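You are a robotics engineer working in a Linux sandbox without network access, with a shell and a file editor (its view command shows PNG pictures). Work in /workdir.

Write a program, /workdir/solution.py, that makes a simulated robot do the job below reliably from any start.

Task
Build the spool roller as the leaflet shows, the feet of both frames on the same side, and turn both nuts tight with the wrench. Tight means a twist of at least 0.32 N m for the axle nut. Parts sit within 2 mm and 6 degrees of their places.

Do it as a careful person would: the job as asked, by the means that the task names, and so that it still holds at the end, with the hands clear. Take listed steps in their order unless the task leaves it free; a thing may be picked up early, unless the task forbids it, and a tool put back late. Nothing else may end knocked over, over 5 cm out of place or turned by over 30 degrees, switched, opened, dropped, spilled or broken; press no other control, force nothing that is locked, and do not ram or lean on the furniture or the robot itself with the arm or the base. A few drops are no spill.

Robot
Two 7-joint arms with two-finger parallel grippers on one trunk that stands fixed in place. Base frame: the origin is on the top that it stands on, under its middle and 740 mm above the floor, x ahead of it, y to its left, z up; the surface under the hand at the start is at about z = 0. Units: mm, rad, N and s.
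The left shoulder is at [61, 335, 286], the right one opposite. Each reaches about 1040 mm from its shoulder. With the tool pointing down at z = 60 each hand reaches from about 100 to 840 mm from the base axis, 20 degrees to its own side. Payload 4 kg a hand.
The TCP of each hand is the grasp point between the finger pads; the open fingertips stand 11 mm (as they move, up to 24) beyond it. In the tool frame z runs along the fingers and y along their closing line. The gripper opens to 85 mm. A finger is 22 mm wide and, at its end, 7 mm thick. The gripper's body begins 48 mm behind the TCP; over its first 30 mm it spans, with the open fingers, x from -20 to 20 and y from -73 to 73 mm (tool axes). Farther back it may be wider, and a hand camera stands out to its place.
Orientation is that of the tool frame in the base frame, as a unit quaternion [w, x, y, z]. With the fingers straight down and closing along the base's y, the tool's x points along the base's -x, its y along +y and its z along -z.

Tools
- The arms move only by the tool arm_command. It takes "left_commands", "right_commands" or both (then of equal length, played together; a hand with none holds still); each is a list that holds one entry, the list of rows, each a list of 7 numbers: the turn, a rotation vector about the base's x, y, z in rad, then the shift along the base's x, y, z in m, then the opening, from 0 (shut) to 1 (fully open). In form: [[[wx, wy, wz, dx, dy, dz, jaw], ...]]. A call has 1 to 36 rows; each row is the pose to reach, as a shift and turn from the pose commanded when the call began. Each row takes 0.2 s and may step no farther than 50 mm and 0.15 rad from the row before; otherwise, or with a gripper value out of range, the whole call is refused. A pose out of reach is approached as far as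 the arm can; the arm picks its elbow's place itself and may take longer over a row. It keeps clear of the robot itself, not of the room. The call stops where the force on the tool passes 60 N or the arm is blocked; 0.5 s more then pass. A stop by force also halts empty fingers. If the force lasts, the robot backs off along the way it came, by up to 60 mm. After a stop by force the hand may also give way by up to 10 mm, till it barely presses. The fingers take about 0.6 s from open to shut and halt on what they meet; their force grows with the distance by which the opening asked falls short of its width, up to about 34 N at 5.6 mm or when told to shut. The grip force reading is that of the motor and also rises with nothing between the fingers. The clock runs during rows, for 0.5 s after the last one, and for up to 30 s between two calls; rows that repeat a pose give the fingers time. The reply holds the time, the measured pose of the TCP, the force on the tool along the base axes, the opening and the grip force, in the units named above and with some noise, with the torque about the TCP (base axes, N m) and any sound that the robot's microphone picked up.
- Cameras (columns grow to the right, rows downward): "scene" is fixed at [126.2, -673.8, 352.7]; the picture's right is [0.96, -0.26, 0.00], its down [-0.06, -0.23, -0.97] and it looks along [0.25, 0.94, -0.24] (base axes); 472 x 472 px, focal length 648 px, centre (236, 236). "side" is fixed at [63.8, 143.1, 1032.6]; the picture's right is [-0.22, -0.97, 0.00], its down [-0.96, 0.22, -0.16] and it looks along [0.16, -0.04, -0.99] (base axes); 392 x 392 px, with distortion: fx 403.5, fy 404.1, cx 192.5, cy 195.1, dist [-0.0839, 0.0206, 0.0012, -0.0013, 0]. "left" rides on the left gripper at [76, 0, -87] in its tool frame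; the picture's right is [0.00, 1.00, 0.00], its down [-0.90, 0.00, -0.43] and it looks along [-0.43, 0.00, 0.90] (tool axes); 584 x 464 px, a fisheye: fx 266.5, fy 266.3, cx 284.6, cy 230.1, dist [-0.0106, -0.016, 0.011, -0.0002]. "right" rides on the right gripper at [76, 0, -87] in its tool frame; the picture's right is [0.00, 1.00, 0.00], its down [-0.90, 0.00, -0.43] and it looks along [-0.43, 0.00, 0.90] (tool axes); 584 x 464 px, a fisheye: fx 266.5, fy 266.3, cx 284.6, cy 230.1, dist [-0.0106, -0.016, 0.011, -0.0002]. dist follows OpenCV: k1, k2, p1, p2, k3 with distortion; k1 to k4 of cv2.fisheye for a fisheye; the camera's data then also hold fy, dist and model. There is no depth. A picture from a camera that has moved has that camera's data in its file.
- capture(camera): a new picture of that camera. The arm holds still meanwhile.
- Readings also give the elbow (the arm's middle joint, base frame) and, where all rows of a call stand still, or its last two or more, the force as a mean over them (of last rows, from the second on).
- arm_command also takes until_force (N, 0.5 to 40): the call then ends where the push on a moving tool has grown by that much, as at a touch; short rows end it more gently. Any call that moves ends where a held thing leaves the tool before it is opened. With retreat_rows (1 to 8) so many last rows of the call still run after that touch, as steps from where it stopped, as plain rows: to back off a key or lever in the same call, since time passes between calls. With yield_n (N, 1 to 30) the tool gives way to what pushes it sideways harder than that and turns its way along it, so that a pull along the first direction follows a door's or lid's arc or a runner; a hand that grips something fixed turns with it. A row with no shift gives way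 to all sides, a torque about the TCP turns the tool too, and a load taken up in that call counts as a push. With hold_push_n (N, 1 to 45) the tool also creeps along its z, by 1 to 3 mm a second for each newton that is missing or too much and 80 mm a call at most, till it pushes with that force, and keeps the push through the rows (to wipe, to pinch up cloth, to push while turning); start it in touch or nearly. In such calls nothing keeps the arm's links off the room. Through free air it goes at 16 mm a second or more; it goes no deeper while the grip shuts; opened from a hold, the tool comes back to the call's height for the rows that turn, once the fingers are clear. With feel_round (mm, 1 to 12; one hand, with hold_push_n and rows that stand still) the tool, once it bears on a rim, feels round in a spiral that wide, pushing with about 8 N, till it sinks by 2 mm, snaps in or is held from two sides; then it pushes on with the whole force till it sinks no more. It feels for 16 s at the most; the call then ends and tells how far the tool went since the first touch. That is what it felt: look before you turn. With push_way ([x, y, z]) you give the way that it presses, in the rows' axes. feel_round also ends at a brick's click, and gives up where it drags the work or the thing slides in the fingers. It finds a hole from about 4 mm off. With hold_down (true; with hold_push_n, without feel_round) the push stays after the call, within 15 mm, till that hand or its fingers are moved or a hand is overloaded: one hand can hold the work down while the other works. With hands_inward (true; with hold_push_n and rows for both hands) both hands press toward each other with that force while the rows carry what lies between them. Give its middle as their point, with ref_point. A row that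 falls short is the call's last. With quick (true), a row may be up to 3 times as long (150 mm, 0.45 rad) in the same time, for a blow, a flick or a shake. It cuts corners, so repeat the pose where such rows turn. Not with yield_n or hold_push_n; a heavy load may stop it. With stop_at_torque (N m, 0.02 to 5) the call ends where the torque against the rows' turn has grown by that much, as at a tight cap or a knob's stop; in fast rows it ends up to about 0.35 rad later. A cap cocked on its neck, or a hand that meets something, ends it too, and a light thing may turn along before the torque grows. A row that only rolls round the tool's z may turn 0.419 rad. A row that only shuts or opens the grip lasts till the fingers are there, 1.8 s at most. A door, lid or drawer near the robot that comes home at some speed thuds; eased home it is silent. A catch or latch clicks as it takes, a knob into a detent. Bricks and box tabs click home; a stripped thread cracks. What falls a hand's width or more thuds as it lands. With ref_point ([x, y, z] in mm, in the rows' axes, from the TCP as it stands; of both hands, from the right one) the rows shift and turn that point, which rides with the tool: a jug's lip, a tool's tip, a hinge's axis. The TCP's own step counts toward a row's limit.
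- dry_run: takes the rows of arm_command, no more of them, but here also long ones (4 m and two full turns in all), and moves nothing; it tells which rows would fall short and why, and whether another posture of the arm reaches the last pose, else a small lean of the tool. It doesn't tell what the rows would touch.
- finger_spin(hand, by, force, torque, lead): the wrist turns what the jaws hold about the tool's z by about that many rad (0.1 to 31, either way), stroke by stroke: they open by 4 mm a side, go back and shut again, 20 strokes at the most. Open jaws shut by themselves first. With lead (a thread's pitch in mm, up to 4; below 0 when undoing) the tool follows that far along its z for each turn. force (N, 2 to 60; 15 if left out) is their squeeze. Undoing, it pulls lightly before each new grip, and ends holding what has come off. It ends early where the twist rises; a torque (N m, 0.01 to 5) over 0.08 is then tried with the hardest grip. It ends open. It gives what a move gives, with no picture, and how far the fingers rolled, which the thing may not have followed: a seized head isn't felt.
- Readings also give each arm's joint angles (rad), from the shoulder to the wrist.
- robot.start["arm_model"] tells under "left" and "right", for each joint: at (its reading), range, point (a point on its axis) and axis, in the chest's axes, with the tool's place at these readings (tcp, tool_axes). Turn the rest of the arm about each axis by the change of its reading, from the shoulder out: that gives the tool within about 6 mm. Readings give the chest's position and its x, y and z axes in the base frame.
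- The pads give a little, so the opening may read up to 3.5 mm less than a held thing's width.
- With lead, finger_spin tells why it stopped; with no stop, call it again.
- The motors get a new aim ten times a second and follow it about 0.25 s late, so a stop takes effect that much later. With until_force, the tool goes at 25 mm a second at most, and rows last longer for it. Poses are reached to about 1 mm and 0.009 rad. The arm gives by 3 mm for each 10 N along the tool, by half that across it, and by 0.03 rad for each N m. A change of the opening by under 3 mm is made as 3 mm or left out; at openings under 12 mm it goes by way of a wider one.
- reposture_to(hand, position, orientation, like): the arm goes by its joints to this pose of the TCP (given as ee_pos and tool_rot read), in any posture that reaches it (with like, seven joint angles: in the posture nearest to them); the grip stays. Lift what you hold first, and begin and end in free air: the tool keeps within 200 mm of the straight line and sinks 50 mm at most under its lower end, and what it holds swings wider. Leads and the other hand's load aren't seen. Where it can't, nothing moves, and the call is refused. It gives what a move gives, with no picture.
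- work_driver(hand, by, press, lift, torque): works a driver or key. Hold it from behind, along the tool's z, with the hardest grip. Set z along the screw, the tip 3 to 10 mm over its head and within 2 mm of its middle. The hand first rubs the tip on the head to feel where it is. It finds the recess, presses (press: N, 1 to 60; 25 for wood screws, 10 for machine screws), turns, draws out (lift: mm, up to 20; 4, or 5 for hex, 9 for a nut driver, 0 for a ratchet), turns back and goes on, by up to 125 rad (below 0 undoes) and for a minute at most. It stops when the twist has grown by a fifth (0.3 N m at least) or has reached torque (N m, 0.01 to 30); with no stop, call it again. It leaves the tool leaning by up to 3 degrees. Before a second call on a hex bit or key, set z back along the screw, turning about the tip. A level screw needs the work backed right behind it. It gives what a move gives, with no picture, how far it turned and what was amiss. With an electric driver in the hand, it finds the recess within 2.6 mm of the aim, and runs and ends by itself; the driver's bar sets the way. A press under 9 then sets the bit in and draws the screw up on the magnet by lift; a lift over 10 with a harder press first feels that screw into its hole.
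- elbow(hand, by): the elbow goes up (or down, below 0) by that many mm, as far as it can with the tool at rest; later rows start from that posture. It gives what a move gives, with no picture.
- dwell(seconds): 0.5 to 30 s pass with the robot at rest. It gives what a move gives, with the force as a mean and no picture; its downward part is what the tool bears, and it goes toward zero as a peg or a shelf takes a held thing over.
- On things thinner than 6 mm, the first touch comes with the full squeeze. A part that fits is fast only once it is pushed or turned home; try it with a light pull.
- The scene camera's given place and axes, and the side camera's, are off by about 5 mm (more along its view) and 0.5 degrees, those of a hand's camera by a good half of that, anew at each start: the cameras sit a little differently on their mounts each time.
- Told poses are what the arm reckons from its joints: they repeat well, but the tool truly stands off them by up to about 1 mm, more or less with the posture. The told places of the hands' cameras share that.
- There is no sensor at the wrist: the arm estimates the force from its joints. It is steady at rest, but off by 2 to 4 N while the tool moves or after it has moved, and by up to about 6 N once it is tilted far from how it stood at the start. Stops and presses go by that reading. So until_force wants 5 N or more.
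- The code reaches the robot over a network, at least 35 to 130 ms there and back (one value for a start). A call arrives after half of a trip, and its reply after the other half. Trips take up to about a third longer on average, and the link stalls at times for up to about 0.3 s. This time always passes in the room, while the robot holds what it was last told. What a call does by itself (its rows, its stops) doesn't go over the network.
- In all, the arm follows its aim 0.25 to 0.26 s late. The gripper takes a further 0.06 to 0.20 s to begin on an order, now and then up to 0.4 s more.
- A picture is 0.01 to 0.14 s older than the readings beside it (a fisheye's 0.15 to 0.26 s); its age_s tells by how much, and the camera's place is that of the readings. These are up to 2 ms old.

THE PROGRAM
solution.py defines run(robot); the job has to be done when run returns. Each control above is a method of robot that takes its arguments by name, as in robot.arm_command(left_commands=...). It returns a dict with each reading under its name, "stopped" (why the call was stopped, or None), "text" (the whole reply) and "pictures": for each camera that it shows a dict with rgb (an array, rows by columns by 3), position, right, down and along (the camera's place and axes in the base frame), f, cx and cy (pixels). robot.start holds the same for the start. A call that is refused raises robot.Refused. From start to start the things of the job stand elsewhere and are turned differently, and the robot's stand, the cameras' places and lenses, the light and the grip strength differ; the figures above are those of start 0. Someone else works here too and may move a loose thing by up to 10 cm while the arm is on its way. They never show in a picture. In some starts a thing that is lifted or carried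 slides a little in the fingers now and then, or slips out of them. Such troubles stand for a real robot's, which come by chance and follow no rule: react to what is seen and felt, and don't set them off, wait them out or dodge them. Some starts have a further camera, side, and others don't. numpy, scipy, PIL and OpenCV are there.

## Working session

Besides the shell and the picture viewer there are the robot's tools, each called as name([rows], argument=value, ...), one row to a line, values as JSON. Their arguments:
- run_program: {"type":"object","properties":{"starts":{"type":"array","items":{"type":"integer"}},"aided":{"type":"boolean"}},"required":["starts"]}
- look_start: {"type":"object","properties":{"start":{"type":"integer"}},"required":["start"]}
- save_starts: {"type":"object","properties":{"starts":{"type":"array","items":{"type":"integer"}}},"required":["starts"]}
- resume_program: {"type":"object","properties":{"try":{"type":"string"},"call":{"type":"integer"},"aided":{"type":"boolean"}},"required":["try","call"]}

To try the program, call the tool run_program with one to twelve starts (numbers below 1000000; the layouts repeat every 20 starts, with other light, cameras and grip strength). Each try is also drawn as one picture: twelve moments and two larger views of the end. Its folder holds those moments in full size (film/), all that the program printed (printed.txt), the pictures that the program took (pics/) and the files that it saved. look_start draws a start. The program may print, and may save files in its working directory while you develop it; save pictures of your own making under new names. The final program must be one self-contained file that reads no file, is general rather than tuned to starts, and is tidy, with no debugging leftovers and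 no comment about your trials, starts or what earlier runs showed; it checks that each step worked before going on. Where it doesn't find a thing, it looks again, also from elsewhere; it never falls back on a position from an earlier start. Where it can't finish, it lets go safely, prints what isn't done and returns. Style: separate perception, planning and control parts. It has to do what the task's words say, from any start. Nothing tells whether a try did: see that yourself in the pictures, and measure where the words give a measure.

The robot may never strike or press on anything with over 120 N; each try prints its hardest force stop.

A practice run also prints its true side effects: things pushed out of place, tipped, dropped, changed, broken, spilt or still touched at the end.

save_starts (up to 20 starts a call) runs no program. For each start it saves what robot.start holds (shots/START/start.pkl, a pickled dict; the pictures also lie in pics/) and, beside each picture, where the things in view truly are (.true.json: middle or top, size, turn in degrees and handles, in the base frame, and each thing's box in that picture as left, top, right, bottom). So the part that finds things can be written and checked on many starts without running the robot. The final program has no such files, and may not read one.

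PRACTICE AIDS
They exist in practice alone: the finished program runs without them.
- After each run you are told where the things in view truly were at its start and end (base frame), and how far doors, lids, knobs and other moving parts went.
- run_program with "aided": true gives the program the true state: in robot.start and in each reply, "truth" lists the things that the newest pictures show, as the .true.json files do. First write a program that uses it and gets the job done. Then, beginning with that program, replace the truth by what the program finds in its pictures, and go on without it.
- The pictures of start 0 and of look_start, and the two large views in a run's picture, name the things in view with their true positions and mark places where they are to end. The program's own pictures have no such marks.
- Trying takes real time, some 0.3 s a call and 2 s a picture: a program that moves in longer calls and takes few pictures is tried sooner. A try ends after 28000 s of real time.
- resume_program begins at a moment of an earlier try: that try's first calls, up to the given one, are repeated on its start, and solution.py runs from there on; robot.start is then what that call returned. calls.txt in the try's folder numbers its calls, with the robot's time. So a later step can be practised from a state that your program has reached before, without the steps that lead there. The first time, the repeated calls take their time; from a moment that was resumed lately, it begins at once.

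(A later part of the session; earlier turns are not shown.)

run_program(starts=[400,401,402,403,404,405,406,407,408,409,410,411], aided=false)

```text
start 400: the program ran to its end; ended at 1182 s after 586 calls; force stops 0; side effects: none; picture: runs/024_start400/film.png
truly, at the start (base frame, mm): axle spacer middle [191.0, 289.0, 6.0], turned 90.0 degrees; axle spacer middle [209.0, 186.0, 18.0], turned 121.0 degrees; skate bearing middle [290.0, 378.0, 23.0], turned -90.0 degrees; skate bearing middle [290.0, 328.0, 23.0], turned -90.0 degrees; flanged roller middle [346.0, 262.0, 48.0], turned -43.0 degrees; axle spacer middle [190.0, 319.0, 6.0], turned 89.0 degrees; axle spacer middle [240.0, 161.0, 18.0], turned 140.0 degrees; skate bearing middle [290.0, 278.0, 23.0], turned -90.0 degrees; skate bearing middle [290.0, 228.0, 23.0], turned -90.0 degrees; flanged roller middle [353.0, 96.0, 48.0], turned -175.0 degrees; side frame middle [371.0, -90.0, 28.0], turned -90.0 degrees; axle nut middle [305.0, -40.0, 25.0], turned -90.0 degrees; axle nut middle [305.0, -95.0, 25.0], turned -90.0 degrees; axle frame middle [296.0, 110.0, 70.0], turned -90.0 degrees; roller leaflet middle [558.0, 167.0, 133.0], turned -84.0 degrees; roller kit board middle [305.0, 110.0, 13.0], turned -90.0 degrees
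truly, at the end (base frame, mm): axle spacer middle [304.0, 165.0, 104.0], turned 133.0 degrees; axle spacer middle [300.0, 65.0, 26.0], turned 118.0 degrees; skate bearing middle [300.0, 65.0, 96.0], turned -92.0 degrees; skate bearing middle [304.0, 165.0, 96.0], turned -107.0 degrees; flanged roller middle [300.0, 64.0, 65.0], turned -45.0 degrees; axle spacer middle [301.0, 65.0, 104.0], turned 148.0 degrees; axle spacer middle [304.0, 165.0, 26.0], turned 179.0 degrees; skate bearing middle [300.0, 65.0, 33.0], turned -92.0 degrees; skate bearing middle [304.0, 165.0, 33.0], turned -78.0 degrees; flanged roller middle [304.0, 165.0, 65.0], turned 168.0 degrees; side frame middle [293.0, 115.0, 111.0], turned -92.0 degrees; axle nut middle [304.0, 164.0, 120.0], turned 58.0 degrees; axle nut middle [300.0, 65.0, 120.0], turned 42.0 degrees
The spool roller is built and both nuts are tight.

start 401: the program ran to its end; ended at 1260 s after 636 calls; force stops 0; side effects: none; picture: runs/024_start401/film.png
truly, at the start (base frame, mm): axle spacer middle [139.0, 53.0, 6.0], turned 89.0 degrees; axle spacer middle [238.0, 359.0, 4.0], turned -46.0 degrees; skate bearing middle [240.0, 278.0, 23.0], turned -90.0 degrees; skate bearing middle [240.0, 228.0, 23.0], turned -90.0 degrees; flanged roller middle [298.0, 284.0, 48.0], turned -46.0 degrees; axle spacer middle [192.0, -42.0, 18.0], turned 154.0 degrees; axle spacer middle [174.0, -11.0, 18.0], turned -19.0 degrees; skate bearing middle [240.0, 178.0, 23.0], turned -90.0 degrees; skate bearing middle [240.0, 128.0, 23.0], turned -90.0 degrees; flanged roller middle [337.0, -64.0, 48.0], turned -14.0 degrees; side frame middle [321.0, -190.0, 28.0], turned -90.0 degrees; axle nut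 middle [255.0, -140.0, 25.0], turned -90.0 degrees; axle nut middle [255.0, -195.0, 25.0], turned -90.0 degrees; roller leaflet middle [504.0, -71.0, 133.0], turned -92.0 degrees; spanner middle [187.0, -185.0, 28.0], turned -90.0 degrees; axle frame middle [246.0, 10.0, 70.0], turned -90.0 degrees
truly, at the end (base frame, mm): skate bearing middle [254.0, -38.0, 96.0], turned -123.0 degrees; skate bearing middle [258.0, 62.0, 96.0], turned -122.0 degrees; flanged roller middle [253.0, -38.0, 65.0], turned -60.0 degrees; skate bearing middle [254.0, -38.0, 33.0], turned -122.0 degrees; skate bearing middle [258.0, 62.0, 33.0], turned -107.0 degrees; flanged roller middle [258.0, 62.0, 65.0], turned -17.0 degrees; side frame middle [247.0, 13.0, 111.0], turned -93.0 degrees; axle nut middle [258.0, 62.0, 120.0], turned 118.0 degrees; axle nut middle [254.0, -38.0, 120.0], turned 43.0 degrees
The spool roller is built and both nuts are tight.

start 402: the program ran to its end; ended at 1170 s after 595 calls; force stops 0; side effects: none; picture: runs/024_start402/film.png
truly, at the start (base frame, mm): axle spacer middle [237.0, -15.0, 18.0], turned 179.0 degrees; axle spacer middle [188.0, -18.0, 4.0], turned 135.0 degrees; skate bearing middle [290.0, 178.0, 23.0], turned -90.0 degrees; skate bearing middle [290.0, 128.0, 23.0], turned -90.0 degrees; flanged roller middle [383.0, -106.0, 48.0], turned 142.0 degrees; axle spacer middle [250.0, -167.0, 18.0], turned 110.0 degrees; axle spacer middle [356.0, 215.0, 6.0], turned 0.0 degrees; skate bearing middle [290.0, 78.0, 23.0], turned -90.0 degrees; skate bearing middle [290.0, 28.0, 23.0], turned -90.0 degrees; flanged roller middle [392.0, 89.0, 48.0], turned -61.0 degrees; side frame middle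 [371.0, -290.0, 28.0], turned -90.0 degrees; axle nut middle [305.0, -240.0, 25.0], turned -90.0 degrees; axle nut middle [305.0, -295.0, 25.0], turned -90.0 degrees; roller leaflet middle [549.0, -185.0, 133.0], turned -95.0 degrees; axle frame middle [296.0, -90.0, 70.0], turned -90.0 degrees; roller kit board middle [305.0, -90.0, 13.0], turned -90.0 degrees
truly, at the end (base frame, mm): skate bearing middle [305.0, -139.0, 96.0], turned -120.0 degrees; skate bearing middle [306.0, -39.0, 96.0], turned -106.0 degrees; flanged roller middle [306.0, -39.0, 65.0], turned 141.0 degrees; skate bearing middle [304.0, -139.0, 33.0], turned -106.0 degrees; skate bearing middle [306.0, -39.0, 33.0], turned -121.0 degrees; flanged roller middle [304.0, -139.0, 65.0], turned -76.0 degrees; side frame middle [296.0, -89.0, 111.0], turned -91.0 degrees; axle nut middle [306.0, -39.0, 120.0], turned 59.0 degrees; axle nut middle [304.0, -139.0, 120.0], turned -77.0 degrees
The spool roller is built and both nuts are tight.

start 403: the program ran to its end; ended at 1168 s after 573 calls; force stops 0; side effects: none; picture: runs/024_start403/film.png
truly, at the start (base frame, mm): axle spacer middle [343.0, 367.0, 4.0], turned 148.0 degrees; axle spacer middle [158.0, 142.0, 18.0], turned -43.0 degrees; skate bearing middle [240.0, 328.0, 23.0], turned -90.0 degrees; skate bearing middle [240.0, 278.0, 23.0], turned -90.0 degrees; flanged roller middle [352.0, 95.0, 48.0], turned 59.0 degrees; axle spacer middle [152.0, -54.0, 18.0], turned -70.0 degrees; axle spacer middle [151.0, 57.0, 18.0], turned 41.0 degrees; skate bearing middle [240.0, 228.0, 23.0], turned -90.0 degrees; skate bearing middle [240.0, 178.0, 23.0], turned -90.0 degrees; flanged roller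 middle [401.0, 183.0, 17.0], turned 91.0 degrees; side frame middle [321.0, -140.0, 28.0], turned -90.0 degrees; axle nut middle [255.0, -90.0, 25.0], turned -90.0 degrees; axle nut middle [255.0, -145.0, 25.0], turned -90.0 degrees; roller leaflet middle [539.0, 123.0, 133.0], turned -88.0 degrees; axle frame middle [246.0, 60.0, 70.0], turned -90.0 degrees; roller kit board middle [255.0, 60.0, 13.0], turned -90.0 degrees
truly, at the end (base frame, mm): skate bearing middle [248.0, 8.0, 96.0], turned -108.0 degrees; skate bearing middle [254.0, 108.0, 96.0], turned -92.0 degrees; flanged roller middle [254.0, 108.0, 65.0], turned 58.0 degrees; skate bearing middle [248.0, 8.0, 33.0], turned -108.0 degrees; skate bearing middle [254.0, 108.0, 33.0], turned -92.0 degrees; flanged roller middle [248.0, 7.0, 65.0], turned 12.0 degrees; side frame middle [242.0, 58.0, 111.0], turned -93.0 degrees; axle nut middle [254.0, 108.0, 120.0], turned 57.0 degrees; axle nut middle [248.0, 8.0, 120.0], turned 56.0 degrees
The spool roller is built and both nuts are tight.

start 404: the program ran to its end; ended at 1136 s after 582 calls; force stops 0; side effects: none; picture: runs/024_start404/film.png
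truly, at the start (base frame, mm): axle spacer middle [358.0, 217.0, 4.0], turned -31.0 degrees; axle spacer middle [252.0, 0.0, 18.0], turned 68.0 degrees; skate bearing middle [290.0, 178.0, 23.0], turned -90.0 degrees; skate bearing middle [290.0, 128.0, 23.0], turned -90.0 degrees; flanged roller middle [379.0, 101.0, 48.0], turned -126.0 degrees; axle spacer middle [187.0, 108.0, 4.0], turned -19.0 degrees; axle spacer middle [186.0, 189.0, 4.0], turned -127.0 degrees; skate bearing middle [290.0, 78.0, 23.0], turned -90.0 degrees; skate bearing middle [290.0, 28.0, 23.0], turned -90.0 degrees; flanged roller middle [371.0, -144.0, 48.0], turned 125.0 degrees; side frame middle [371.0, -290.0, 28.0], turned -90.0 degrees; axle nut middle [305.0, -240.0, 25.0], turned -90.0 degrees; axle nut middle [305.0, -295.0, 25.0], turned -90.0 degrees; roller leaflet middle [563.0, -211.0, 133.0], turned -98.0 degrees; axle frame middle [296.0, -90.0, 70.0], turned -90.0 degrees; roller kit board middle [305.0, -90.0, 13.0], turned -90.0 degrees
truly, at the end (base frame, mm): skate bearing middle [304.0, -140.0, 96.0], turned -121.0 degrees; skate bearing middle [305.0, -40.0, 96.0], turned -106.0 degrees; flanged roller middle [304.0, -140.0, 65.0], turned -157.0 degrees; skate bearing middle [304.0, -140.0, 33.0], turned -104.0 degrees; skate bearing middle [305.0, -40.0, 33.0], turned -90.0 degrees; flanged roller middle [305.0, -40.0, 65.0], turned 124.0 degrees; side frame middle [296.0, -89.0, 111.0], turned -91.0 degrees; axle nut middle [305.0, -40.0, 120.0], turned 119.0 degrees; axle nut middle [304.0, -140.0, 120.0], turned 44.0 degrees
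The spool roller is built and both nuts are tight.

start 405: the program ran to its end; ended at 1140 s after 568 calls; force stops 0; side effects: none; picture: runs/024_start405/film.png
truly, at the start (base frame, mm): axle spacer middle [255.0, 257.0, 18.0], turned -79.0 degrees; axle spacer middle [241.0, -28.0, 18.0], turned -2.0 degrees; skate bearing middle [290.0, 278.0, 23.0], turned -90.0 degrees; skate bearing middle [290.0, 228.0, 23.0], turned -90.0 degrees; flanged roller middle [449.0, 118.0, 17.0], turned -91.0 degrees; axle spacer middle [175.0, -98.0, 4.0], turned -114.0 degrees; axle spacer middle [231.0, -78.0, 18.0], turned -167.0 degrees; skate bearing middle [290.0, 178.0, 23.0], turned -90.0 degrees; skate bearing middle [290.0, 128.0, 23.0], turned -90.0 degrees; flanged roller middle [402.0, -64.0, 48.0], turned -175.0 degrees; side frame middle [371.0, -190.0, 28.0], turned -90.0 degrees; axle nut middle [305.0, -140.0, 25.0], turned -90.0 degrees; axle nut middle [305.0, -195.0, 25.0], turned -90.0 degrees; axle frame middle [296.0, 10.0, 70.0], turned -90.0 degrees; roller leaflet middle [583.0, 25.0, 133.0], turned -91.0 degrees; roller kit board middle [305.0, 10.0, 13.0], turned -90.0 degrees
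truly, at the end (base frame, mm): axle spacer middle [305.0, -41.0, 104.0], turned -109.0 degrees; skate bearing middle [305.0, -41.0, 96.0], turned -106.0 degrees; skate bearing middle [307.0, 60.0, 96.0], turned -106.0 degrees; flanged roller middle [307.0, 59.0, 65.0], turned 179.0 degrees; axle spacer middle [307.0, 59.0, 104.0], turned -114.0 degrees; skate bearing middle [304.0, -41.0, 33.0], turned -121.0 degrees; skate bearing middle [307.0, 59.0, 33.0], turned -76.0 degrees; flanged roller middle [304.0, -40.0, 65.0], turned -162.0 degrees; side frame middle [297.0, 10.0, 111.0], turned -91.0 degrees; axle nut middle [307.0, 59.0, 120.0], turned 44.0 degrees; axle nut middle [304.0, -41.0, 120.0], turned 44.0 degrees
The spool roller is built and both nuts are tight.

start 406: the program ran to its end; ended at 1390 s after 693 calls; force stops 0; side effects: none; picture: runs/024_start406/film.png
truly, at the start (base frame, mm): axle spacer middle [172.0, -98.0, 18.0], turned 147.0 degrees; axle spacer middle [183.0, -51.0, 18.0], turned 23.0 degrees; skate bearing middle [240.0, 178.0, 23.0], turned -90.0 degrees; skate bearing middle [240.0, 128.0, 23.0], turned -90.0 degrees; flanged roller middle [388.0, 175.0, 34.0], turned 28.0 degrees; axle spacer middle [150.0, -168.0, 18.0], turned -178.0 degrees; axle spacer middle [200.0, -14.0, 18.0], turned -23.0 degrees; skate bearing middle [240.0, 78.0, 23.0], turned -90.0 degrees; skate bearing middle [240.0, 28.0, 23.0], turned -90.0 degrees; flanged roller middle [306.0, -163.0, 48.0], turned 17.0 degrees; side frame middle [321.0, -290.0, 28.0], turned -90.0 degrees; axle nut middle [255.0, -240.0, 25.0], turned -90.0 degrees; axle nut middle [255.0, -295.0, 25.0], turned -90.0 degrees; roller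 leaflet middle [536.0, -69.0, 133.0], turned -88.0 degrees; teal t-shirt middle [242.0, -583.0, 44.0], its own corners (two of the hem, then the upper outer ends) [[250.0, -677.0, 3.0], [223.0, -573.0, 2.0], [371.0, -664.0, 12.0], [183.0, -652.0, 1.0]], the middle of its top edge [275.0, -473.0, 5.0], 12% lying open; spanner middle [187.0, -285.0, 28.0], turned -90.0 degrees
truly, at the end (base frame, mm): skate bearing middle [256.0, -139.0, 96.0], turned -122.0 degrees; skate bearing middle [260.0, -39.0, 96.0], turned -122.0 degrees; flanged roller middle [256.0, -139.0, 65.0], turned 1.0 degrees; axle spacer middle [256.0, -139.0, 104.0], turned -165.0 degrees; axle spacer middle [260.0, -39.0, 26.0], turned -32.0 degrees; skate bearing middle [256.0, -139.0, 33.0], turned -138.0 degrees; skate bearing middle [260.0, -39.0, 33.0], turned -122.0 degrees; flanged roller middle [260.0, -39.0, 65.0], turned 28.0 degrees; side frame middle [249.0, -88.0, 111.0], turned -92.0 degrees; axle nut middle [260.0, -39.0, 120.0], turned 42.0 degrees; axle nut middle [256.0, -139.0, 120.0], turned -17.0 degrees
Trying again: the spanner has moved in the fingers.
Trying again: the spanner slipped out of the fingers.
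Trying again: the spanner slipped out of the fingers.
The spool roller is built and both nuts are tight.

start 407: the program ran to its end; ended at 1216 s after 601 calls; force stops 0; side effects: none; picture: runs/024_start407/film.png
truly, at the start (base frame, mm): axle spacer middle [309.0, 345.0, 18.0], turned -71.0 degrees; axle spacer middle [189.0, 341.0, 18.0], turned 157.0 degrees; skate bearing middle [240.0, 328.0, 23.0], turned -90.0 degrees; skate bearing middle [240.0, 278.0, 23.0], turned -90.0 degrees; flanged roller middle [398.0, 50.0, 23.0], turned 124.0 degrees; axle spacer middle [176.0, -40.0, 18.0], turned 128.0 degrees; axle spacer middle [168.0, -72.0, 18.0], turned 92.0 degrees; skate bearing middle [240.0, 228.0, 23.0], turned -90.0 degrees; skate bearing middle [240.0, 178.0, 23.0], turned -90.0 degrees; flanged roller middle [335.0, 213.0, 48.0], turned -66.0 degrees; side frame middle [321.0, -140.0, 28.0], turned -90.0 degrees; axle nut middle [255.0, -90.0, 25.0], turned -90.0 degrees; axle nut middle [255.0, -145.0, 25.0], turned -90.0 degrees; roller leaflet middle [527.0, 75.0, 133.0], turned -90.0 degrees; axle frame middle [246.0, 60.0, 70.0], turned -90.0 degrees; roller kit board middle [255.0, 60.0, 13.0], turned -90.0 degrees
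truly, at the end (base frame, mm): axle spacer middle [251.0, 8.0, 104.0], turned -76.0 degrees; axle spacer middle [254.0, 108.0, 104.0], turned 141.0 degrees; skate bearing middle [250.0, 8.0, 96.0], turned -107.0 degrees; skate bearing middle [254.0, 108.0, 96.0], turned -92.0 degrees; flanged roller middle [250.0, 8.0, 65.0], turned 42.0 degrees; axle spacer middle [254.0, 108.0, 26.0], turned -179.0 degrees; axle spacer middle [251.0, 8.0, 26.0], turned 123.0 degrees; skate bearing middle [250.0, 8.0, 33.0], turned -108.0 degrees; skate bearing middle [254.0, 108.0, 33.0], turned -78.0 degrees; flanged roller middle [254.0, 108.0, 65.0], turned -68.0 degrees; side frame middle [243.0, 58.0, 111.0], turned -92.0 degrees; axle nut middle [254.0, 108.0, 120.0], turned 58.0 degrees; axle nut middle [250.0, 8.0, 120.0], turned 57.0 degrees
The spool roller is built and both nuts are tight.

start 408: the program ran to its end; ended at 1169 s after 577 calls; force stops 0; side effects: none; picture: runs/024_start408/film.png
truly, at the start (base frame, mm): axle spacer middle [218.0, 368.0, 4.0], turned -11.0 degrees; axle spacer middle [284.0, 369.0, 4.0], turned 128.0 degrees; skate bearing middle [240.0, 328.0, 23.0], turned -90.0 degrees; skate bearing middle [240.0, 278.0, 23.0], turned -90.0 degrees; flanged roller middle [401.0, 290.0, 17.0], turned 94.0 degrees; axle spacer middle [202.0, 220.0, 18.0], turned 50.0 degrees; axle spacer middle [182.0, -3.0, 18.0], turned -99.0 degrees; skate bearing middle [240.0, 228.0, 23.0], turned -90.0 degrees; skate bearing middle [240.0, 178.0, 23.0], turned -90.0 degrees; flanged roller middle [310.0, 164.0, 48.0], turned 66.0 degrees; side frame middle [321.0, -140.0, 28.0], turned -90.0 degrees; axle nut middle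 [255.0, -90.0, 25.0], turned -90.0 degrees; axle nut middle [255.0, -145.0, 25.0], turned -90.0 degrees; roller leaflet middle [504.0, 11.0, 133.0], turned -96.0 degrees; axle frame middle [246.0, 60.0, 70.0], turned -90.0 degrees; roller kit board middle [255.0, 60.0, 13.0], turned -90.0 degrees
truly, at the end (base frame, mm): axle spacer middle [251.0, 8.0, 104.0], turned -32.0 degrees; axle spacer middle [254.0, 108.0, 104.0], turned 112.0 degrees; skate bearing middle [250.0, 8.0, 96.0], turned -108.0 degrees; skate bearing middle [254.0, 108.0, 96.0], turned -92.0 degrees; flanged roller middle [250.0, 8.0, 65.0], turned 89.0 degrees; axle spacer middle [250.0, 8.0, 26.0], turned -97.0 degrees; skate bearing middle [250.0, 8.0, 33.0], turned -107.0 degrees; skate bearing middle [253.0, 108.0, 33.0], turned -92.0 degrees; flanged roller middle [253.0, 108.0, 65.0], turned 64.0 degrees; side frame middle [243.0, 58.0, 111.0], turned -92.0 degrees; axle nut middle [253.0, 108.0, 120.0], turned 58.0 degrees; axle nut middle [250.0, 8.0, 120.0], turned 117.0 degrees
The spool roller is built and both nuts are tight.

start 409: the program ran to its end; ended at 1211 s after 617 calls; force stops 0; side effects: none; picture: runs/024_start409/film.png
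truly, at the start (base frame, mm): axle spacer middle [220.0, -85.0, 18.0], turned -20.0 degrees; axle spacer middle [231.0, 34.0, 18.0], turned 124.0 degrees; skate bearing middle [290.0, 178.0, 23.0], turned -90.0 degrees; skate bearing middle [290.0, 128.0, 23.0], turned -90.0 degrees; flanged roller middle [409.0, 72.0, 48.0], turned -112.0 degrees; axle spacer middle [206.0, -28.0, 18.0], turned -133.0 degrees; axle spacer middle [185.0, 204.0, 6.0], turned 110.0 degrees; skate bearing middle [290.0, 78.0, 23.0], turned -90.0 degrees; skate bearing middle [290.0, 28.0, 23.0], turned -90.0 degrees; flanged roller middle [410.0, -88.0, 48.0], turned -61.0 degrees; side frame middle [371.0, -290.0, 28.0], turned -90.0 degrees; axle nut middle [305.0, -240.0, 25.0], turned -90.0 degrees; axle nut middle [305.0, -295.0, 25.0], turned -90.0 degrees; roller leaflet middle [579.0, -166.0, 133.0], turned -97.0 degrees; spanner middle [237.0, -285.0, 28.0], turned -90.0 degrees; axle frame middle [296.0, -90.0, 70.0], turned -90.0 degrees
truly, at the end (base frame, mm): axle spacer middle [307.0, -39.0, 26.0], turned -47.0 degrees; skate bearing middle [304.0, -139.0, 96.0], turned -122.0 degrees; skate bearing middle [306.0, -39.0, 96.0], turned -106.0 degrees; flanged roller middle [304.0, -139.0, 65.0], turned -129.0 degrees; axle spacer middle [304.0, -140.0, 26.0], turned -159.0 degrees; skate bearing middle [304.0, -139.0, 33.0], turned -121.0 degrees; skate bearing middle [306.0, -39.0, 33.0], turned -124.0 degrees; flanged roller middle [306.0, -39.0, 65.0], turned -64.0 degrees; side frame middle [296.0, -89.0, 111.0], turned -92.0 degrees; axle nut middle [307.0, -39.0, 120.0], turned 59.0 degrees; axle nut middle [304.0, -139.0, 120.0], turned -18.0 degrees
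The spool roller is built and both nuts are tight.

start 410: the program ran to its end; ended at 1178 s after 601 calls; force stops 0; side effects: none; picture: runs/024_start410/film.png
truly, at the start (base frame, mm): axle spacer middle [227.0, -3.0, 18.0], turned 179.0 degrees; axle spacer middle [282.0, 279.0, 7.0], turned -146.0 degrees; skate bearing middle [290.0, 228.0, 23.0], turned -90.0 degrees; skate bearing middle [290.0, 178.0, 23.0], turned -90.0 degrees; flanged roller middle [472.0, 184.0, 18.0], turned -98.0 degrees; axle spacer middle [185.0, 131.0, 4.0], turned -136.0 degrees; axle spacer middle [186.0, 177.0, 4.0], turned 95.0 degrees; skate bearing middle [290.0, 128.0, 23.0], turned -90.0 degrees; skate bearing middle [290.0, 78.0, 23.0], turned -90.0 degrees; flanged roller middle [393.0, -3.0, 48.0], turned -84.0 degrees; side frame middle [371.0, -240.0, 28.0], turned -90.0 degrees; axle nut middle [305.0, -190.0, 25.0], turned -90.0 degrees; axle nut middle [305.0, -245.0, 25.0], turned -90.0 degrees; roller leaflet middle [557.0, -58.0, 133.0], turned -93.0 degrees; axle frame middle [296.0, -40.0, 70.0], turned -90.0 degrees; roller kit board middle [305.0, -40.0, 13.0], turned -90.0 degrees
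truly, at the end (base frame, mm): skate bearing middle [305.0, -89.0, 96.0], turned -122.0 degrees; skate bearing middle [309.0, 11.0, 96.0], turned -107.0 degrees; flanged roller middle [306.0, -89.0, 65.0], turned -136.0 degrees; axle spacer middle [309.0, 11.0, 104.0], turned 73.0 degrees; skate bearing middle [306.0, -89.0, 33.0], turned -106.0 degrees; skate bearing middle [309.0, 11.0, 33.0], turned -95.0 degrees; flanged roller middle [309.0, 11.0, 65.0], turned -100.0 degrees; side frame middle [298.0, -39.0, 111.0], turned -92.0 degrees; axle nut middle [309.0, 11.0, 120.0], turned 43.0 degrees; axle nut middle [306.0, -89.0, 120.0], turned 58.0 degrees
The spool roller is built and both nuts are tight.

start 411: the program ran to its end; ended at 1297 s after 667 calls; force stops 0; side effects: none; picture: runs/024_start411/film.png
truly, at the start (base frame, mm): axle spacer middle [233.0, 49.0, 4.0], turned 141.0 degrees; axle spacer middle [637.0, -65.0, 18.0], turned 31.0 degrees; skate bearing middle [272.0, -60.0, 23.0], turned 0.0 degrees; skate bearing middle [322.0, -60.0, 23.0], turned 0.0 degrees; flanged roller middle [417.0, 101.0, 18.0], turned 0.0 degrees; axle spacer middle [233.0, -56.0, 4.0], turned -155.0 degrees; axle spacer middle [592.0, -105.0, 18.0], turned -75.0 degrees; skate bearing middle [372.0, -60.0, 23.0], turned 0.0 degrees; skate bearing middle [422.0, -60.0, 23.0], turned 0.0 degrees; flanged roller middle [627.0, 23.0, 48.0], turned -137.0 degrees; side frame middle [740.0, 21.0, 28.0], turned 0.0 degrees; axle nut middle [690.0, -45.0, 25.0], turned 0.0 degrees; axle nut middle [745.0, -45.0, 25.0], turned 0.0 degrees; roller leaflet middle [582.0, 232.0, 133.0], turned 0.0 degrees; axle frame middle [540.0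, -54.0, 70.0], turned 0.0 degrees; roller kit board middle [540.0, -45.0, 13.0], turned 0.0 degrees
truly, at the end (base frame, mm): axle spacer middle [587.0, -42.0, 104.0], turned 94.0 degrees; skate bearing middle [587.0, -42.0, 96.0], turned -32.0 degrees; skate bearing middle [487.0, -38.0, 96.0], turned -18.0 degrees; flanged roller middle [587.0, -42.0, 65.0], turned 60.0 degrees; axle spacer middle [487.0, -37.0, 104.0], turned 173.0 degrees; axle spacer middle [487.0, -38.0, 26.0], turned -92.0 degrees; skate bearing middle [587.0, -42.0, 33.0], turned 0.0 degrees; skate bearing middle [487.0, -38.0, 33.0], turned -19.0 degrees; flanged roller middle [487.0, -38.0, 65.0], turned -139.0 degrees; side frame middle [536.0, -49.0, 111.0], turned -2.0 degrees; axle nut middle [487.0, -38.0, 120.0], turned 88.0 degrees; axle nut middle [587.0, -42.0, 120.0], turned 132.0 degrees
Trying again: the bearing is not down on its seat.
Trying again: the bearing is not down on its seat.
Trying again: the axle frame is not to be seen.
The spool roller is built and both nuts are tight.
```

```bash
cd /workdir; cmp solution.py solution_v9.py && echo same; ls runs/024_start400 runs/024_start400/film; cat runs/024_start411/printed.txt
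```

```text
same
runs/024_start400:
calls.txt
film
film.png
pics
printed.txt
solution.py

runs/024_start400/film:
00_0s.png
01_36s.png
02_73s.png
03_112s.png
04_159s.png
05_225s.png
06_350s.png
07_483s.png
08_630s.png
09_847s.png
10_1064s.png
11_1182s.png
Trying again: the bearing is not down on its seat.
Trying again: the bearing is not down on its seat.
Trying again: the axle frame is not to be seen.
The spool roller is built and both nuts are tight.
```

View /workdir/runs/024_start406/film.png

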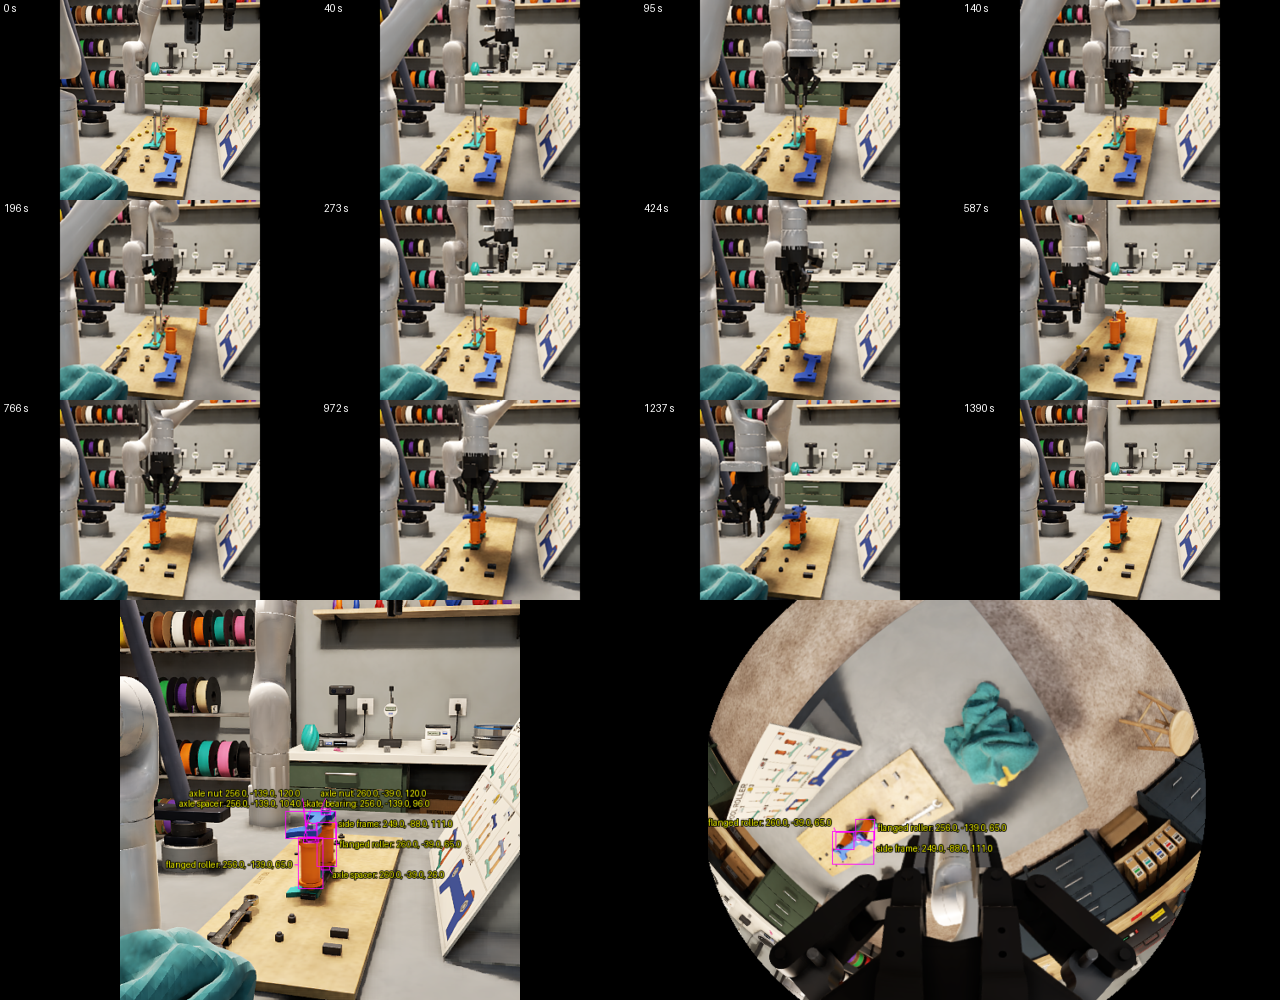

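```bash
cd /workdir; python3 - <<'P'
from PIL import Image, ImageDraw
import glob
W=400
sheet=Image.new('RGB',(4*W,3*W))
for k,s in enumerate(range(400,412)):
    f=sorted(glob.glob(f'runs/024_start{s}/film/*.png'))[-1]
    im=Image.open(f).convert('RGB').resize((W,W))
    ImageDraw.Draw(im).text((4,4),str(s),fill=(255,255,0))
    sheet.paste(im,((k%4)*W,(k//4)*W))
sheet.save('dev/ends024.png')
P
head -5 runs/024_start411/calls.txt | cut -c1-300; tail -30 runs/024_start411/calls.txt | cut -c1-220; ls runs/024_start411/pics | head -5; ls runs/024_start411/pics | wc -l; grep -i -c "thud\|crack" runs/024_start4*/calls.txt
```

```text
1 5.4 s arm_command
2 7.5 s arm_command
3 8.5 s arm_command
4 9.9 s arm_command
5 11.0 s dwell
638 1258.9 s arm_command
639 1259.8 s arm_command
640 1260.8 s arm_command
641 1261.9 s dwell
642 1261.9 s capture
643 1263.2 s arm_command
644 1264.2 s arm_command
645 1265.3 s dwell
646 1265.3 s capture
647 1266.6 s arm_command
648 1267.7 s dwell
649 1267.7 s capture
650 1268.9 s arm_command
651 1270.1 s arm_command
652 1271.2 s dwell
653 1271.3 s capture
654 1272.7 s arm_command
655 1273.8 s dwell
656 1273.9 s capture
657 1275.5 s arm_command
658 1276.6 s dwell
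659 1276.6 s capture
660 1278.7 s arm_command
661 1279.8 s dwell
662 1279.9 s capture
663 1284.7 s arm_command
664 1289.2 s arm_command
665 1290.3 s arm_command
666 1291.8 s arm_command
667 1297.4 s arm_command
000_left.json
000_left.png
000_right.json
000_right.png
000_scene.json
208
runs/024_start400/calls.txt:0
runs/024_start401/calls.txt:0
runs/024_start402/calls.txt:0
runs/024_start403/calls.txt:0
runs/024_start404/calls.txt:0
runs/024_start405/calls.txt:0
runs/024_start406/calls.txt:0
runs/024_start407/calls.txt:0
runs/024_start408/calls.txt:0
runs/024_start409/calls.txt:0
runs/024_start410/calls.txt:0
runs/024_start411/calls.txt:0
```

View /workdir/dev/ends024.png

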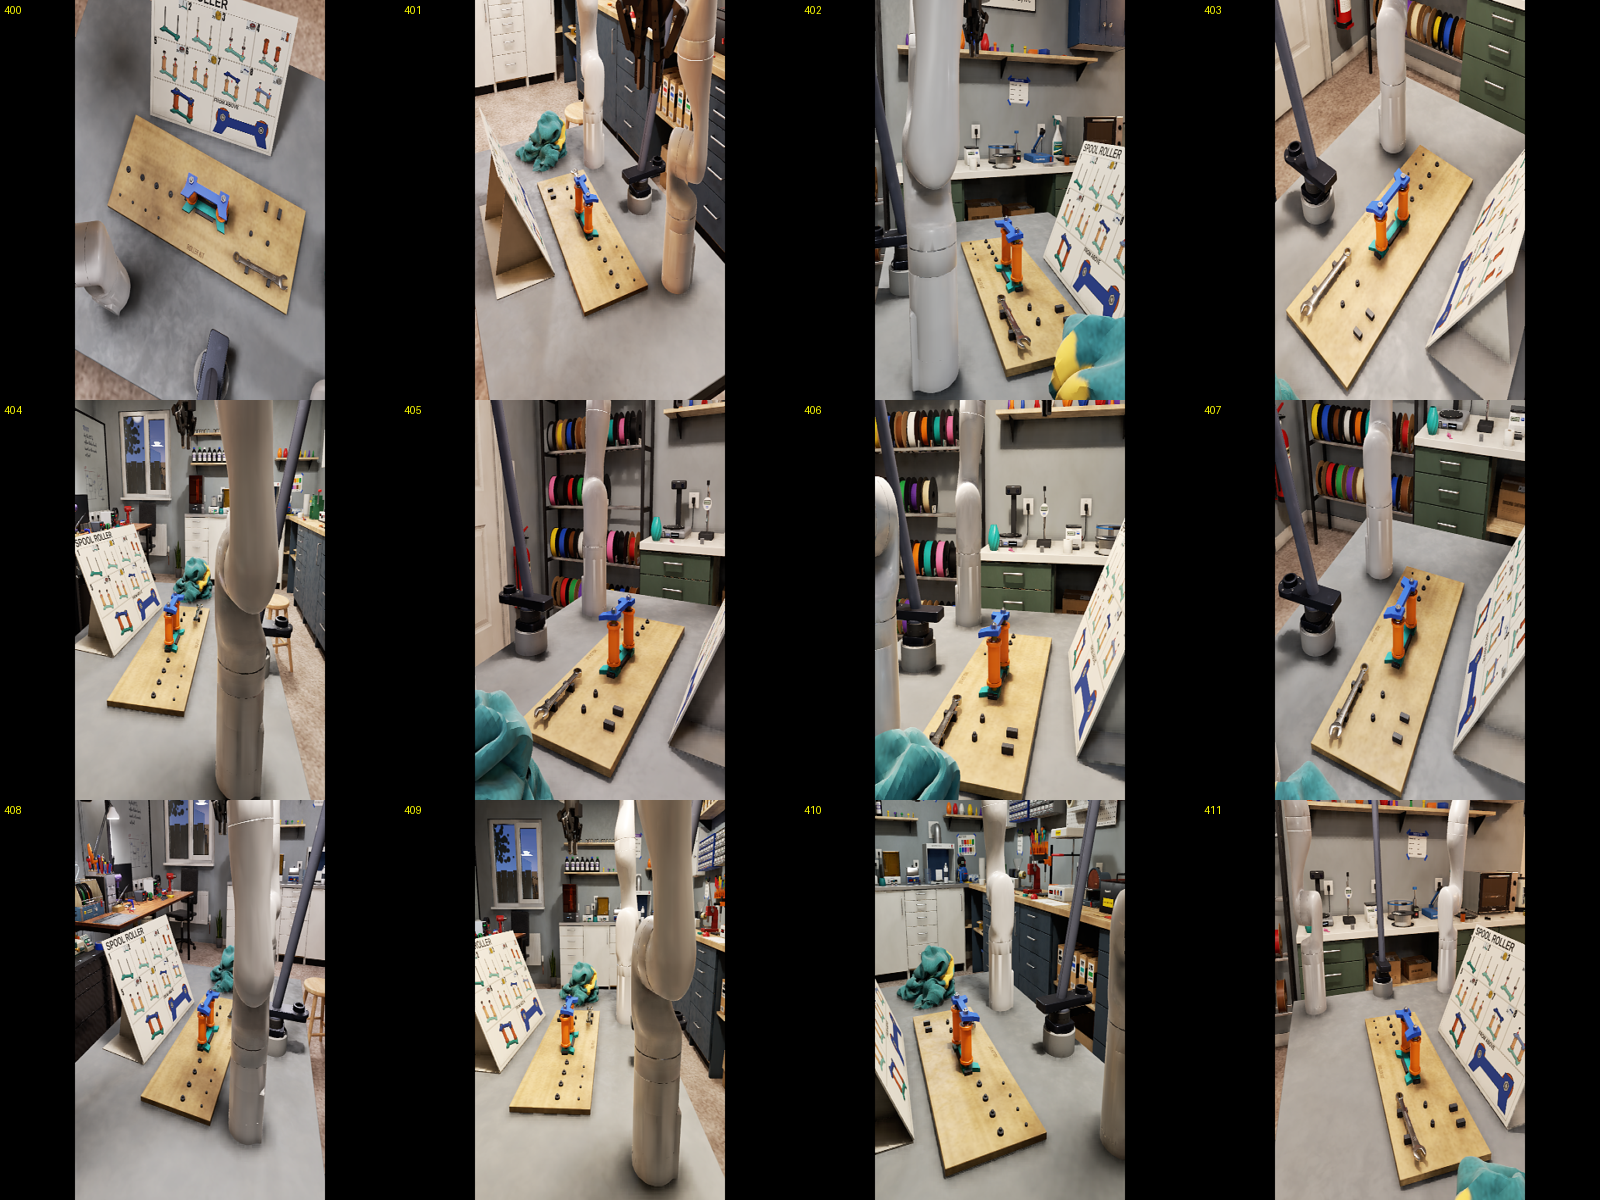

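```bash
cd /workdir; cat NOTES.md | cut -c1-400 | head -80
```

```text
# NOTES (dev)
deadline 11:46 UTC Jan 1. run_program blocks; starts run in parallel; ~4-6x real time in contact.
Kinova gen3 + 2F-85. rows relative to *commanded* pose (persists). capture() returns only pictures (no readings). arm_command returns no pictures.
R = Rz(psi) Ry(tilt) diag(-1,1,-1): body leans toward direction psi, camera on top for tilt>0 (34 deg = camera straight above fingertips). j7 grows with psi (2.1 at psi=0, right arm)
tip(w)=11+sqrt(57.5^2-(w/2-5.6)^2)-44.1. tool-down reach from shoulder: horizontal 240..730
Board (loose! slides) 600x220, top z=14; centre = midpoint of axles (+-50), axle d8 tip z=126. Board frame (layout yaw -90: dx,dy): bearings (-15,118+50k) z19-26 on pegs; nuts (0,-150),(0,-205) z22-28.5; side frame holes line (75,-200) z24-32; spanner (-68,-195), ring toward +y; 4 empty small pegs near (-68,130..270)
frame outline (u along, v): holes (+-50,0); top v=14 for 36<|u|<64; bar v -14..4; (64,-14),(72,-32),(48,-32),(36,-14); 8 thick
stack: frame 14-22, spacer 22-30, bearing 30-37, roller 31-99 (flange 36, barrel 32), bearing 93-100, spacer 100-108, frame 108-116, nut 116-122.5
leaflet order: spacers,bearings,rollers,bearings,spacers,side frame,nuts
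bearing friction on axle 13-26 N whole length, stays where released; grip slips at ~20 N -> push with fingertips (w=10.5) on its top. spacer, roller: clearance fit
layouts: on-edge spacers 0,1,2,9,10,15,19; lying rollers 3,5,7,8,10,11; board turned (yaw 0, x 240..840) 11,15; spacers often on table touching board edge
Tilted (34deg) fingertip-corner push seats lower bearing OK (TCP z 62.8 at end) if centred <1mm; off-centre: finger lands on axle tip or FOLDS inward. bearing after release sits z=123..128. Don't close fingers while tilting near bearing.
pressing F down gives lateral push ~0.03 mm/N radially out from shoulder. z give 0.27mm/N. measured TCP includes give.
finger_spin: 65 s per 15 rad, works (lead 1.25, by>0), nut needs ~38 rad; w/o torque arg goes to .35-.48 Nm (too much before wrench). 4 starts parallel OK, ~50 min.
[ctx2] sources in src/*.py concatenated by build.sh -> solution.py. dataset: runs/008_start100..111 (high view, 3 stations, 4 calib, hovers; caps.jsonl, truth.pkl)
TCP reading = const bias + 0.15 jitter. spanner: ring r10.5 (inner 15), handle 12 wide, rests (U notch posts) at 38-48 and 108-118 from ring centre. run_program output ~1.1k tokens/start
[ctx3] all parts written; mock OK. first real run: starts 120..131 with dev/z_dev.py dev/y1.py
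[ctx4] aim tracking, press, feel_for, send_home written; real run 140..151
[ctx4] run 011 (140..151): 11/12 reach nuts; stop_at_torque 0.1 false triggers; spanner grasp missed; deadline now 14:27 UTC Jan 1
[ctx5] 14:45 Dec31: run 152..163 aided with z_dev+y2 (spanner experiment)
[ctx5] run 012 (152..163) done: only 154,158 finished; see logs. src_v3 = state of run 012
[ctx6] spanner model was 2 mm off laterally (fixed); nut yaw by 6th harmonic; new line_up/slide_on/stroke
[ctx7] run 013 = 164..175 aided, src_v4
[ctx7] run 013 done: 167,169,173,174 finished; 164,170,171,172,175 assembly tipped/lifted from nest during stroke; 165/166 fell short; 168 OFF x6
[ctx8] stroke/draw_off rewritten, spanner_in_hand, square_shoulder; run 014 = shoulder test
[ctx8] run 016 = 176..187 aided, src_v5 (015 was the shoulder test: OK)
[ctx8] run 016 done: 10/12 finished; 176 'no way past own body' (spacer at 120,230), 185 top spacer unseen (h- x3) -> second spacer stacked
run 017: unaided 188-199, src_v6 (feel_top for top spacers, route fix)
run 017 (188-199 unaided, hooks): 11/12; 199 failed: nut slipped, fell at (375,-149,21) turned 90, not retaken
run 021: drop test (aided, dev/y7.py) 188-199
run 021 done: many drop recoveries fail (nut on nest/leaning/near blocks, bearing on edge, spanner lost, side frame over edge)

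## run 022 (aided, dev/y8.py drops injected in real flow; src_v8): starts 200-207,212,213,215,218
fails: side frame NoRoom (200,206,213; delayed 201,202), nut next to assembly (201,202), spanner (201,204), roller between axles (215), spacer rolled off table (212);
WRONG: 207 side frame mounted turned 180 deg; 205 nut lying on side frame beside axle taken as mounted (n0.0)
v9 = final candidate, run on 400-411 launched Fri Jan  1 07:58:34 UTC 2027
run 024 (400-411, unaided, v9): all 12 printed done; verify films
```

```bash
cd /workdir; ls runs/024_start406/pics | grep png | tail -50 | tr '\n' ' '; echo; grep -n capture runs/024_start406/calls.txt | tail -50 | awk '{print $2}' | tr '\n' ' '; echo; ls runs/024_start411/pics | grep png | tr '\n' ' '; echo; grep capture runs/024_start411/calls.txt | awk '{print $2}' | tr '\n' ' '; cat runs/024_start411/pics/$(ls runs/024_start411/pics | grep json | tail -1)
```

```text
479_left.png 486_left.png 526_left.png 533_left.png 536_left.png 540_left.png 543_left.png 546_left.png 553_left.png 560_left.png 566_left.png 572_left.png 578_left.png 581_left.png 585_left.png 588_left.png 591_left.png 594_left.png 598_left.png 607_left.png 617_left.png 620_left.png 623_left.png 626_left.png 639_left.png 646_left.png 649_left.png 653_left.png 655_left.png 659_left.png 662_left.png 665_left.png 668_left.png 672_left.png 675_left.png 679_left.png 682_left.png 685_left.png 692_left.png 699_left.png 705_left.png 711_left.png 716_left.png 719_left.png 723_left.png 726_left.png 729_left.png 732_left.png 738_left.png 741_left.png 
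866.3 880.3 1076.2 1089.3 1092.9 1097.0 1100.0 1103.0 1109.9 1115.4 1120.9 1126.4 1131.9 1134.4 1138.1 1140.8 1143.7 1147.0 1156.2 1175.0 1194.7 1199.2 1204.0 1211.8 1236.9 1249.7 1253.3 1257.5 1258.9 1262.6 1265.5 1268.4 1271.8 1280.6 1284.3 1288.5 1291.5 1294.5 1301.7 1307.3 1312.8 1318.5 1323.0 1325.6 1329.4 1332.3 1335.3 1338.7 1350.9 1360.8 
000_left.png 000_right.png 000_scene.png 000_side.png 008_right.png 011_right.png 015_right.png 021_right.png 024_right.png 028_right.png 032_right.png 035_right.png 039_right.png 043_right.png 046_right.png 050_right.png 059_right.png 073_right.png 077_right.png 086_right.png 095_right.png 099_right.png 107_right.png 121_right.png 143_right.png 152_right.png 165_right.png 190_right.png 204_right.png 214_right.png 222_right.png 231_right.png 240_right.png 253_right.png 261_right.png 269_right.png 278_right.png 286_right.png 298_right.png 310_right.png 318_right.png 330_right.png 344_right.png 352_right.png 365_right.png 373_right.png 387_right.png 394_right.png 397_right.png 400_right.png 403_right.png 406_right.png 415_right.png 418_right.png 421_right.png 424_right.png 432_right.png 440_right.png 443_right.png 456_right.png 463_right.png 503_right.png 515_right.png 523_right.png 562_right.png 569_right.png 572_right.png 575_right.png 579_right.png 582_right.png 585_right.png 592_right.png 599_right.png 605_right.png 611_right.png 616_right.png 619_right.png 623_right.png 626_right.png 629_right.png 632_right.png 635_right.png 638_right.png 642_right.png 644_right.png 648_right.png 651_right.png 654_right.png 657_right.png 661_right.png 664_right.png 668_right.png 671_right.png 674_right.png 681_right.png 687_right.png 693_right.png 699_right.png 703_right.png 706_right.png 710_right.png 713_right.png 716_right.png 719_right.png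 
11.0 14.1 17.0 29.0 32.3 35.6 39.9 43.8 48.3 53.0 57.5 64.9 76.9 93.1 97.4 109.2 120.9 125.4 137.7 151.9 185.9 199.0 213.6 249.9 271.1 288.1 299.9 313.0 328.4 356.8 368.5 381.7 397.2 409.5 423.9 442.7 455.8 469.8 493.5 507.3 530.7 545.1 567.9 579.7 583.5 586.9 590.5 594.1 610.0 614.9 619.9 624.3 636.6 646.8 651.2 678.1 692.1 886.5 912.0 925.9 1122.8 1135.8 1139.3 1142.9 1146.8 1149.6 1152.4 1158.8 1164.1 1169.3 1174.7 1179.2 1181.6 1185.3 1188.0 1190.8 1194.1 1200.8 1204.5 1208.7 1210.1 1213.7 1216.5 1219.4 1222.7 1226.1 1229.7 1233.7 1236.5 1239.3 1245.9 1251.2 1256.6 1261.9 1265.3 1267.7 1271.3 1273.9 1276.6 1279.9 {"position": [597.3, -73.3, 233.0], "right": [0.9964, -0.0847, 0.0011], "down": [-0.0812, -0.9517, 0.2961], "along": [-0.024, -0.2952, -0.9551], "f": 266.5, "cx": 284.6, "cy": 230.1, "fy": 266.3, "dist": [-0.0106, -0.016, 0.011, -0.0002], "model": "fisheye", "age_s": 0.234}
```

```bash
cd /workdir; python3 - <<'P'
from PIL import Image, ImageDraw
def sheet(start,names,out,cols=4):
    w,h=440,350
    rows=-(-len(names)//cols)
    s=Image.new('RGB',(cols*w,rows*h))
    for k,n in enumerate(names):
        im=Image.open(f'runs/024_start{start}/pics/{n}.png').convert('RGB').resize((w,h))
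        ImageDraw.Draw(im).text((4,4),f'{start} {n}',fill=(255,255,0))
        s.paste(im,((k%cols)*w,(k//cols)*h))
    s.save(out)
sheet(406,[f'{n}_left' for n in (526,533,594,598,607,617,620,623,626,639,646,741)],'dev/s406.png')
sheet(411,[f'{n}_right' for n in (373,387,394,397,400,403,406,415,418,421,424,432)],'dev/s411.png')
P
```

```text
(no output)
```

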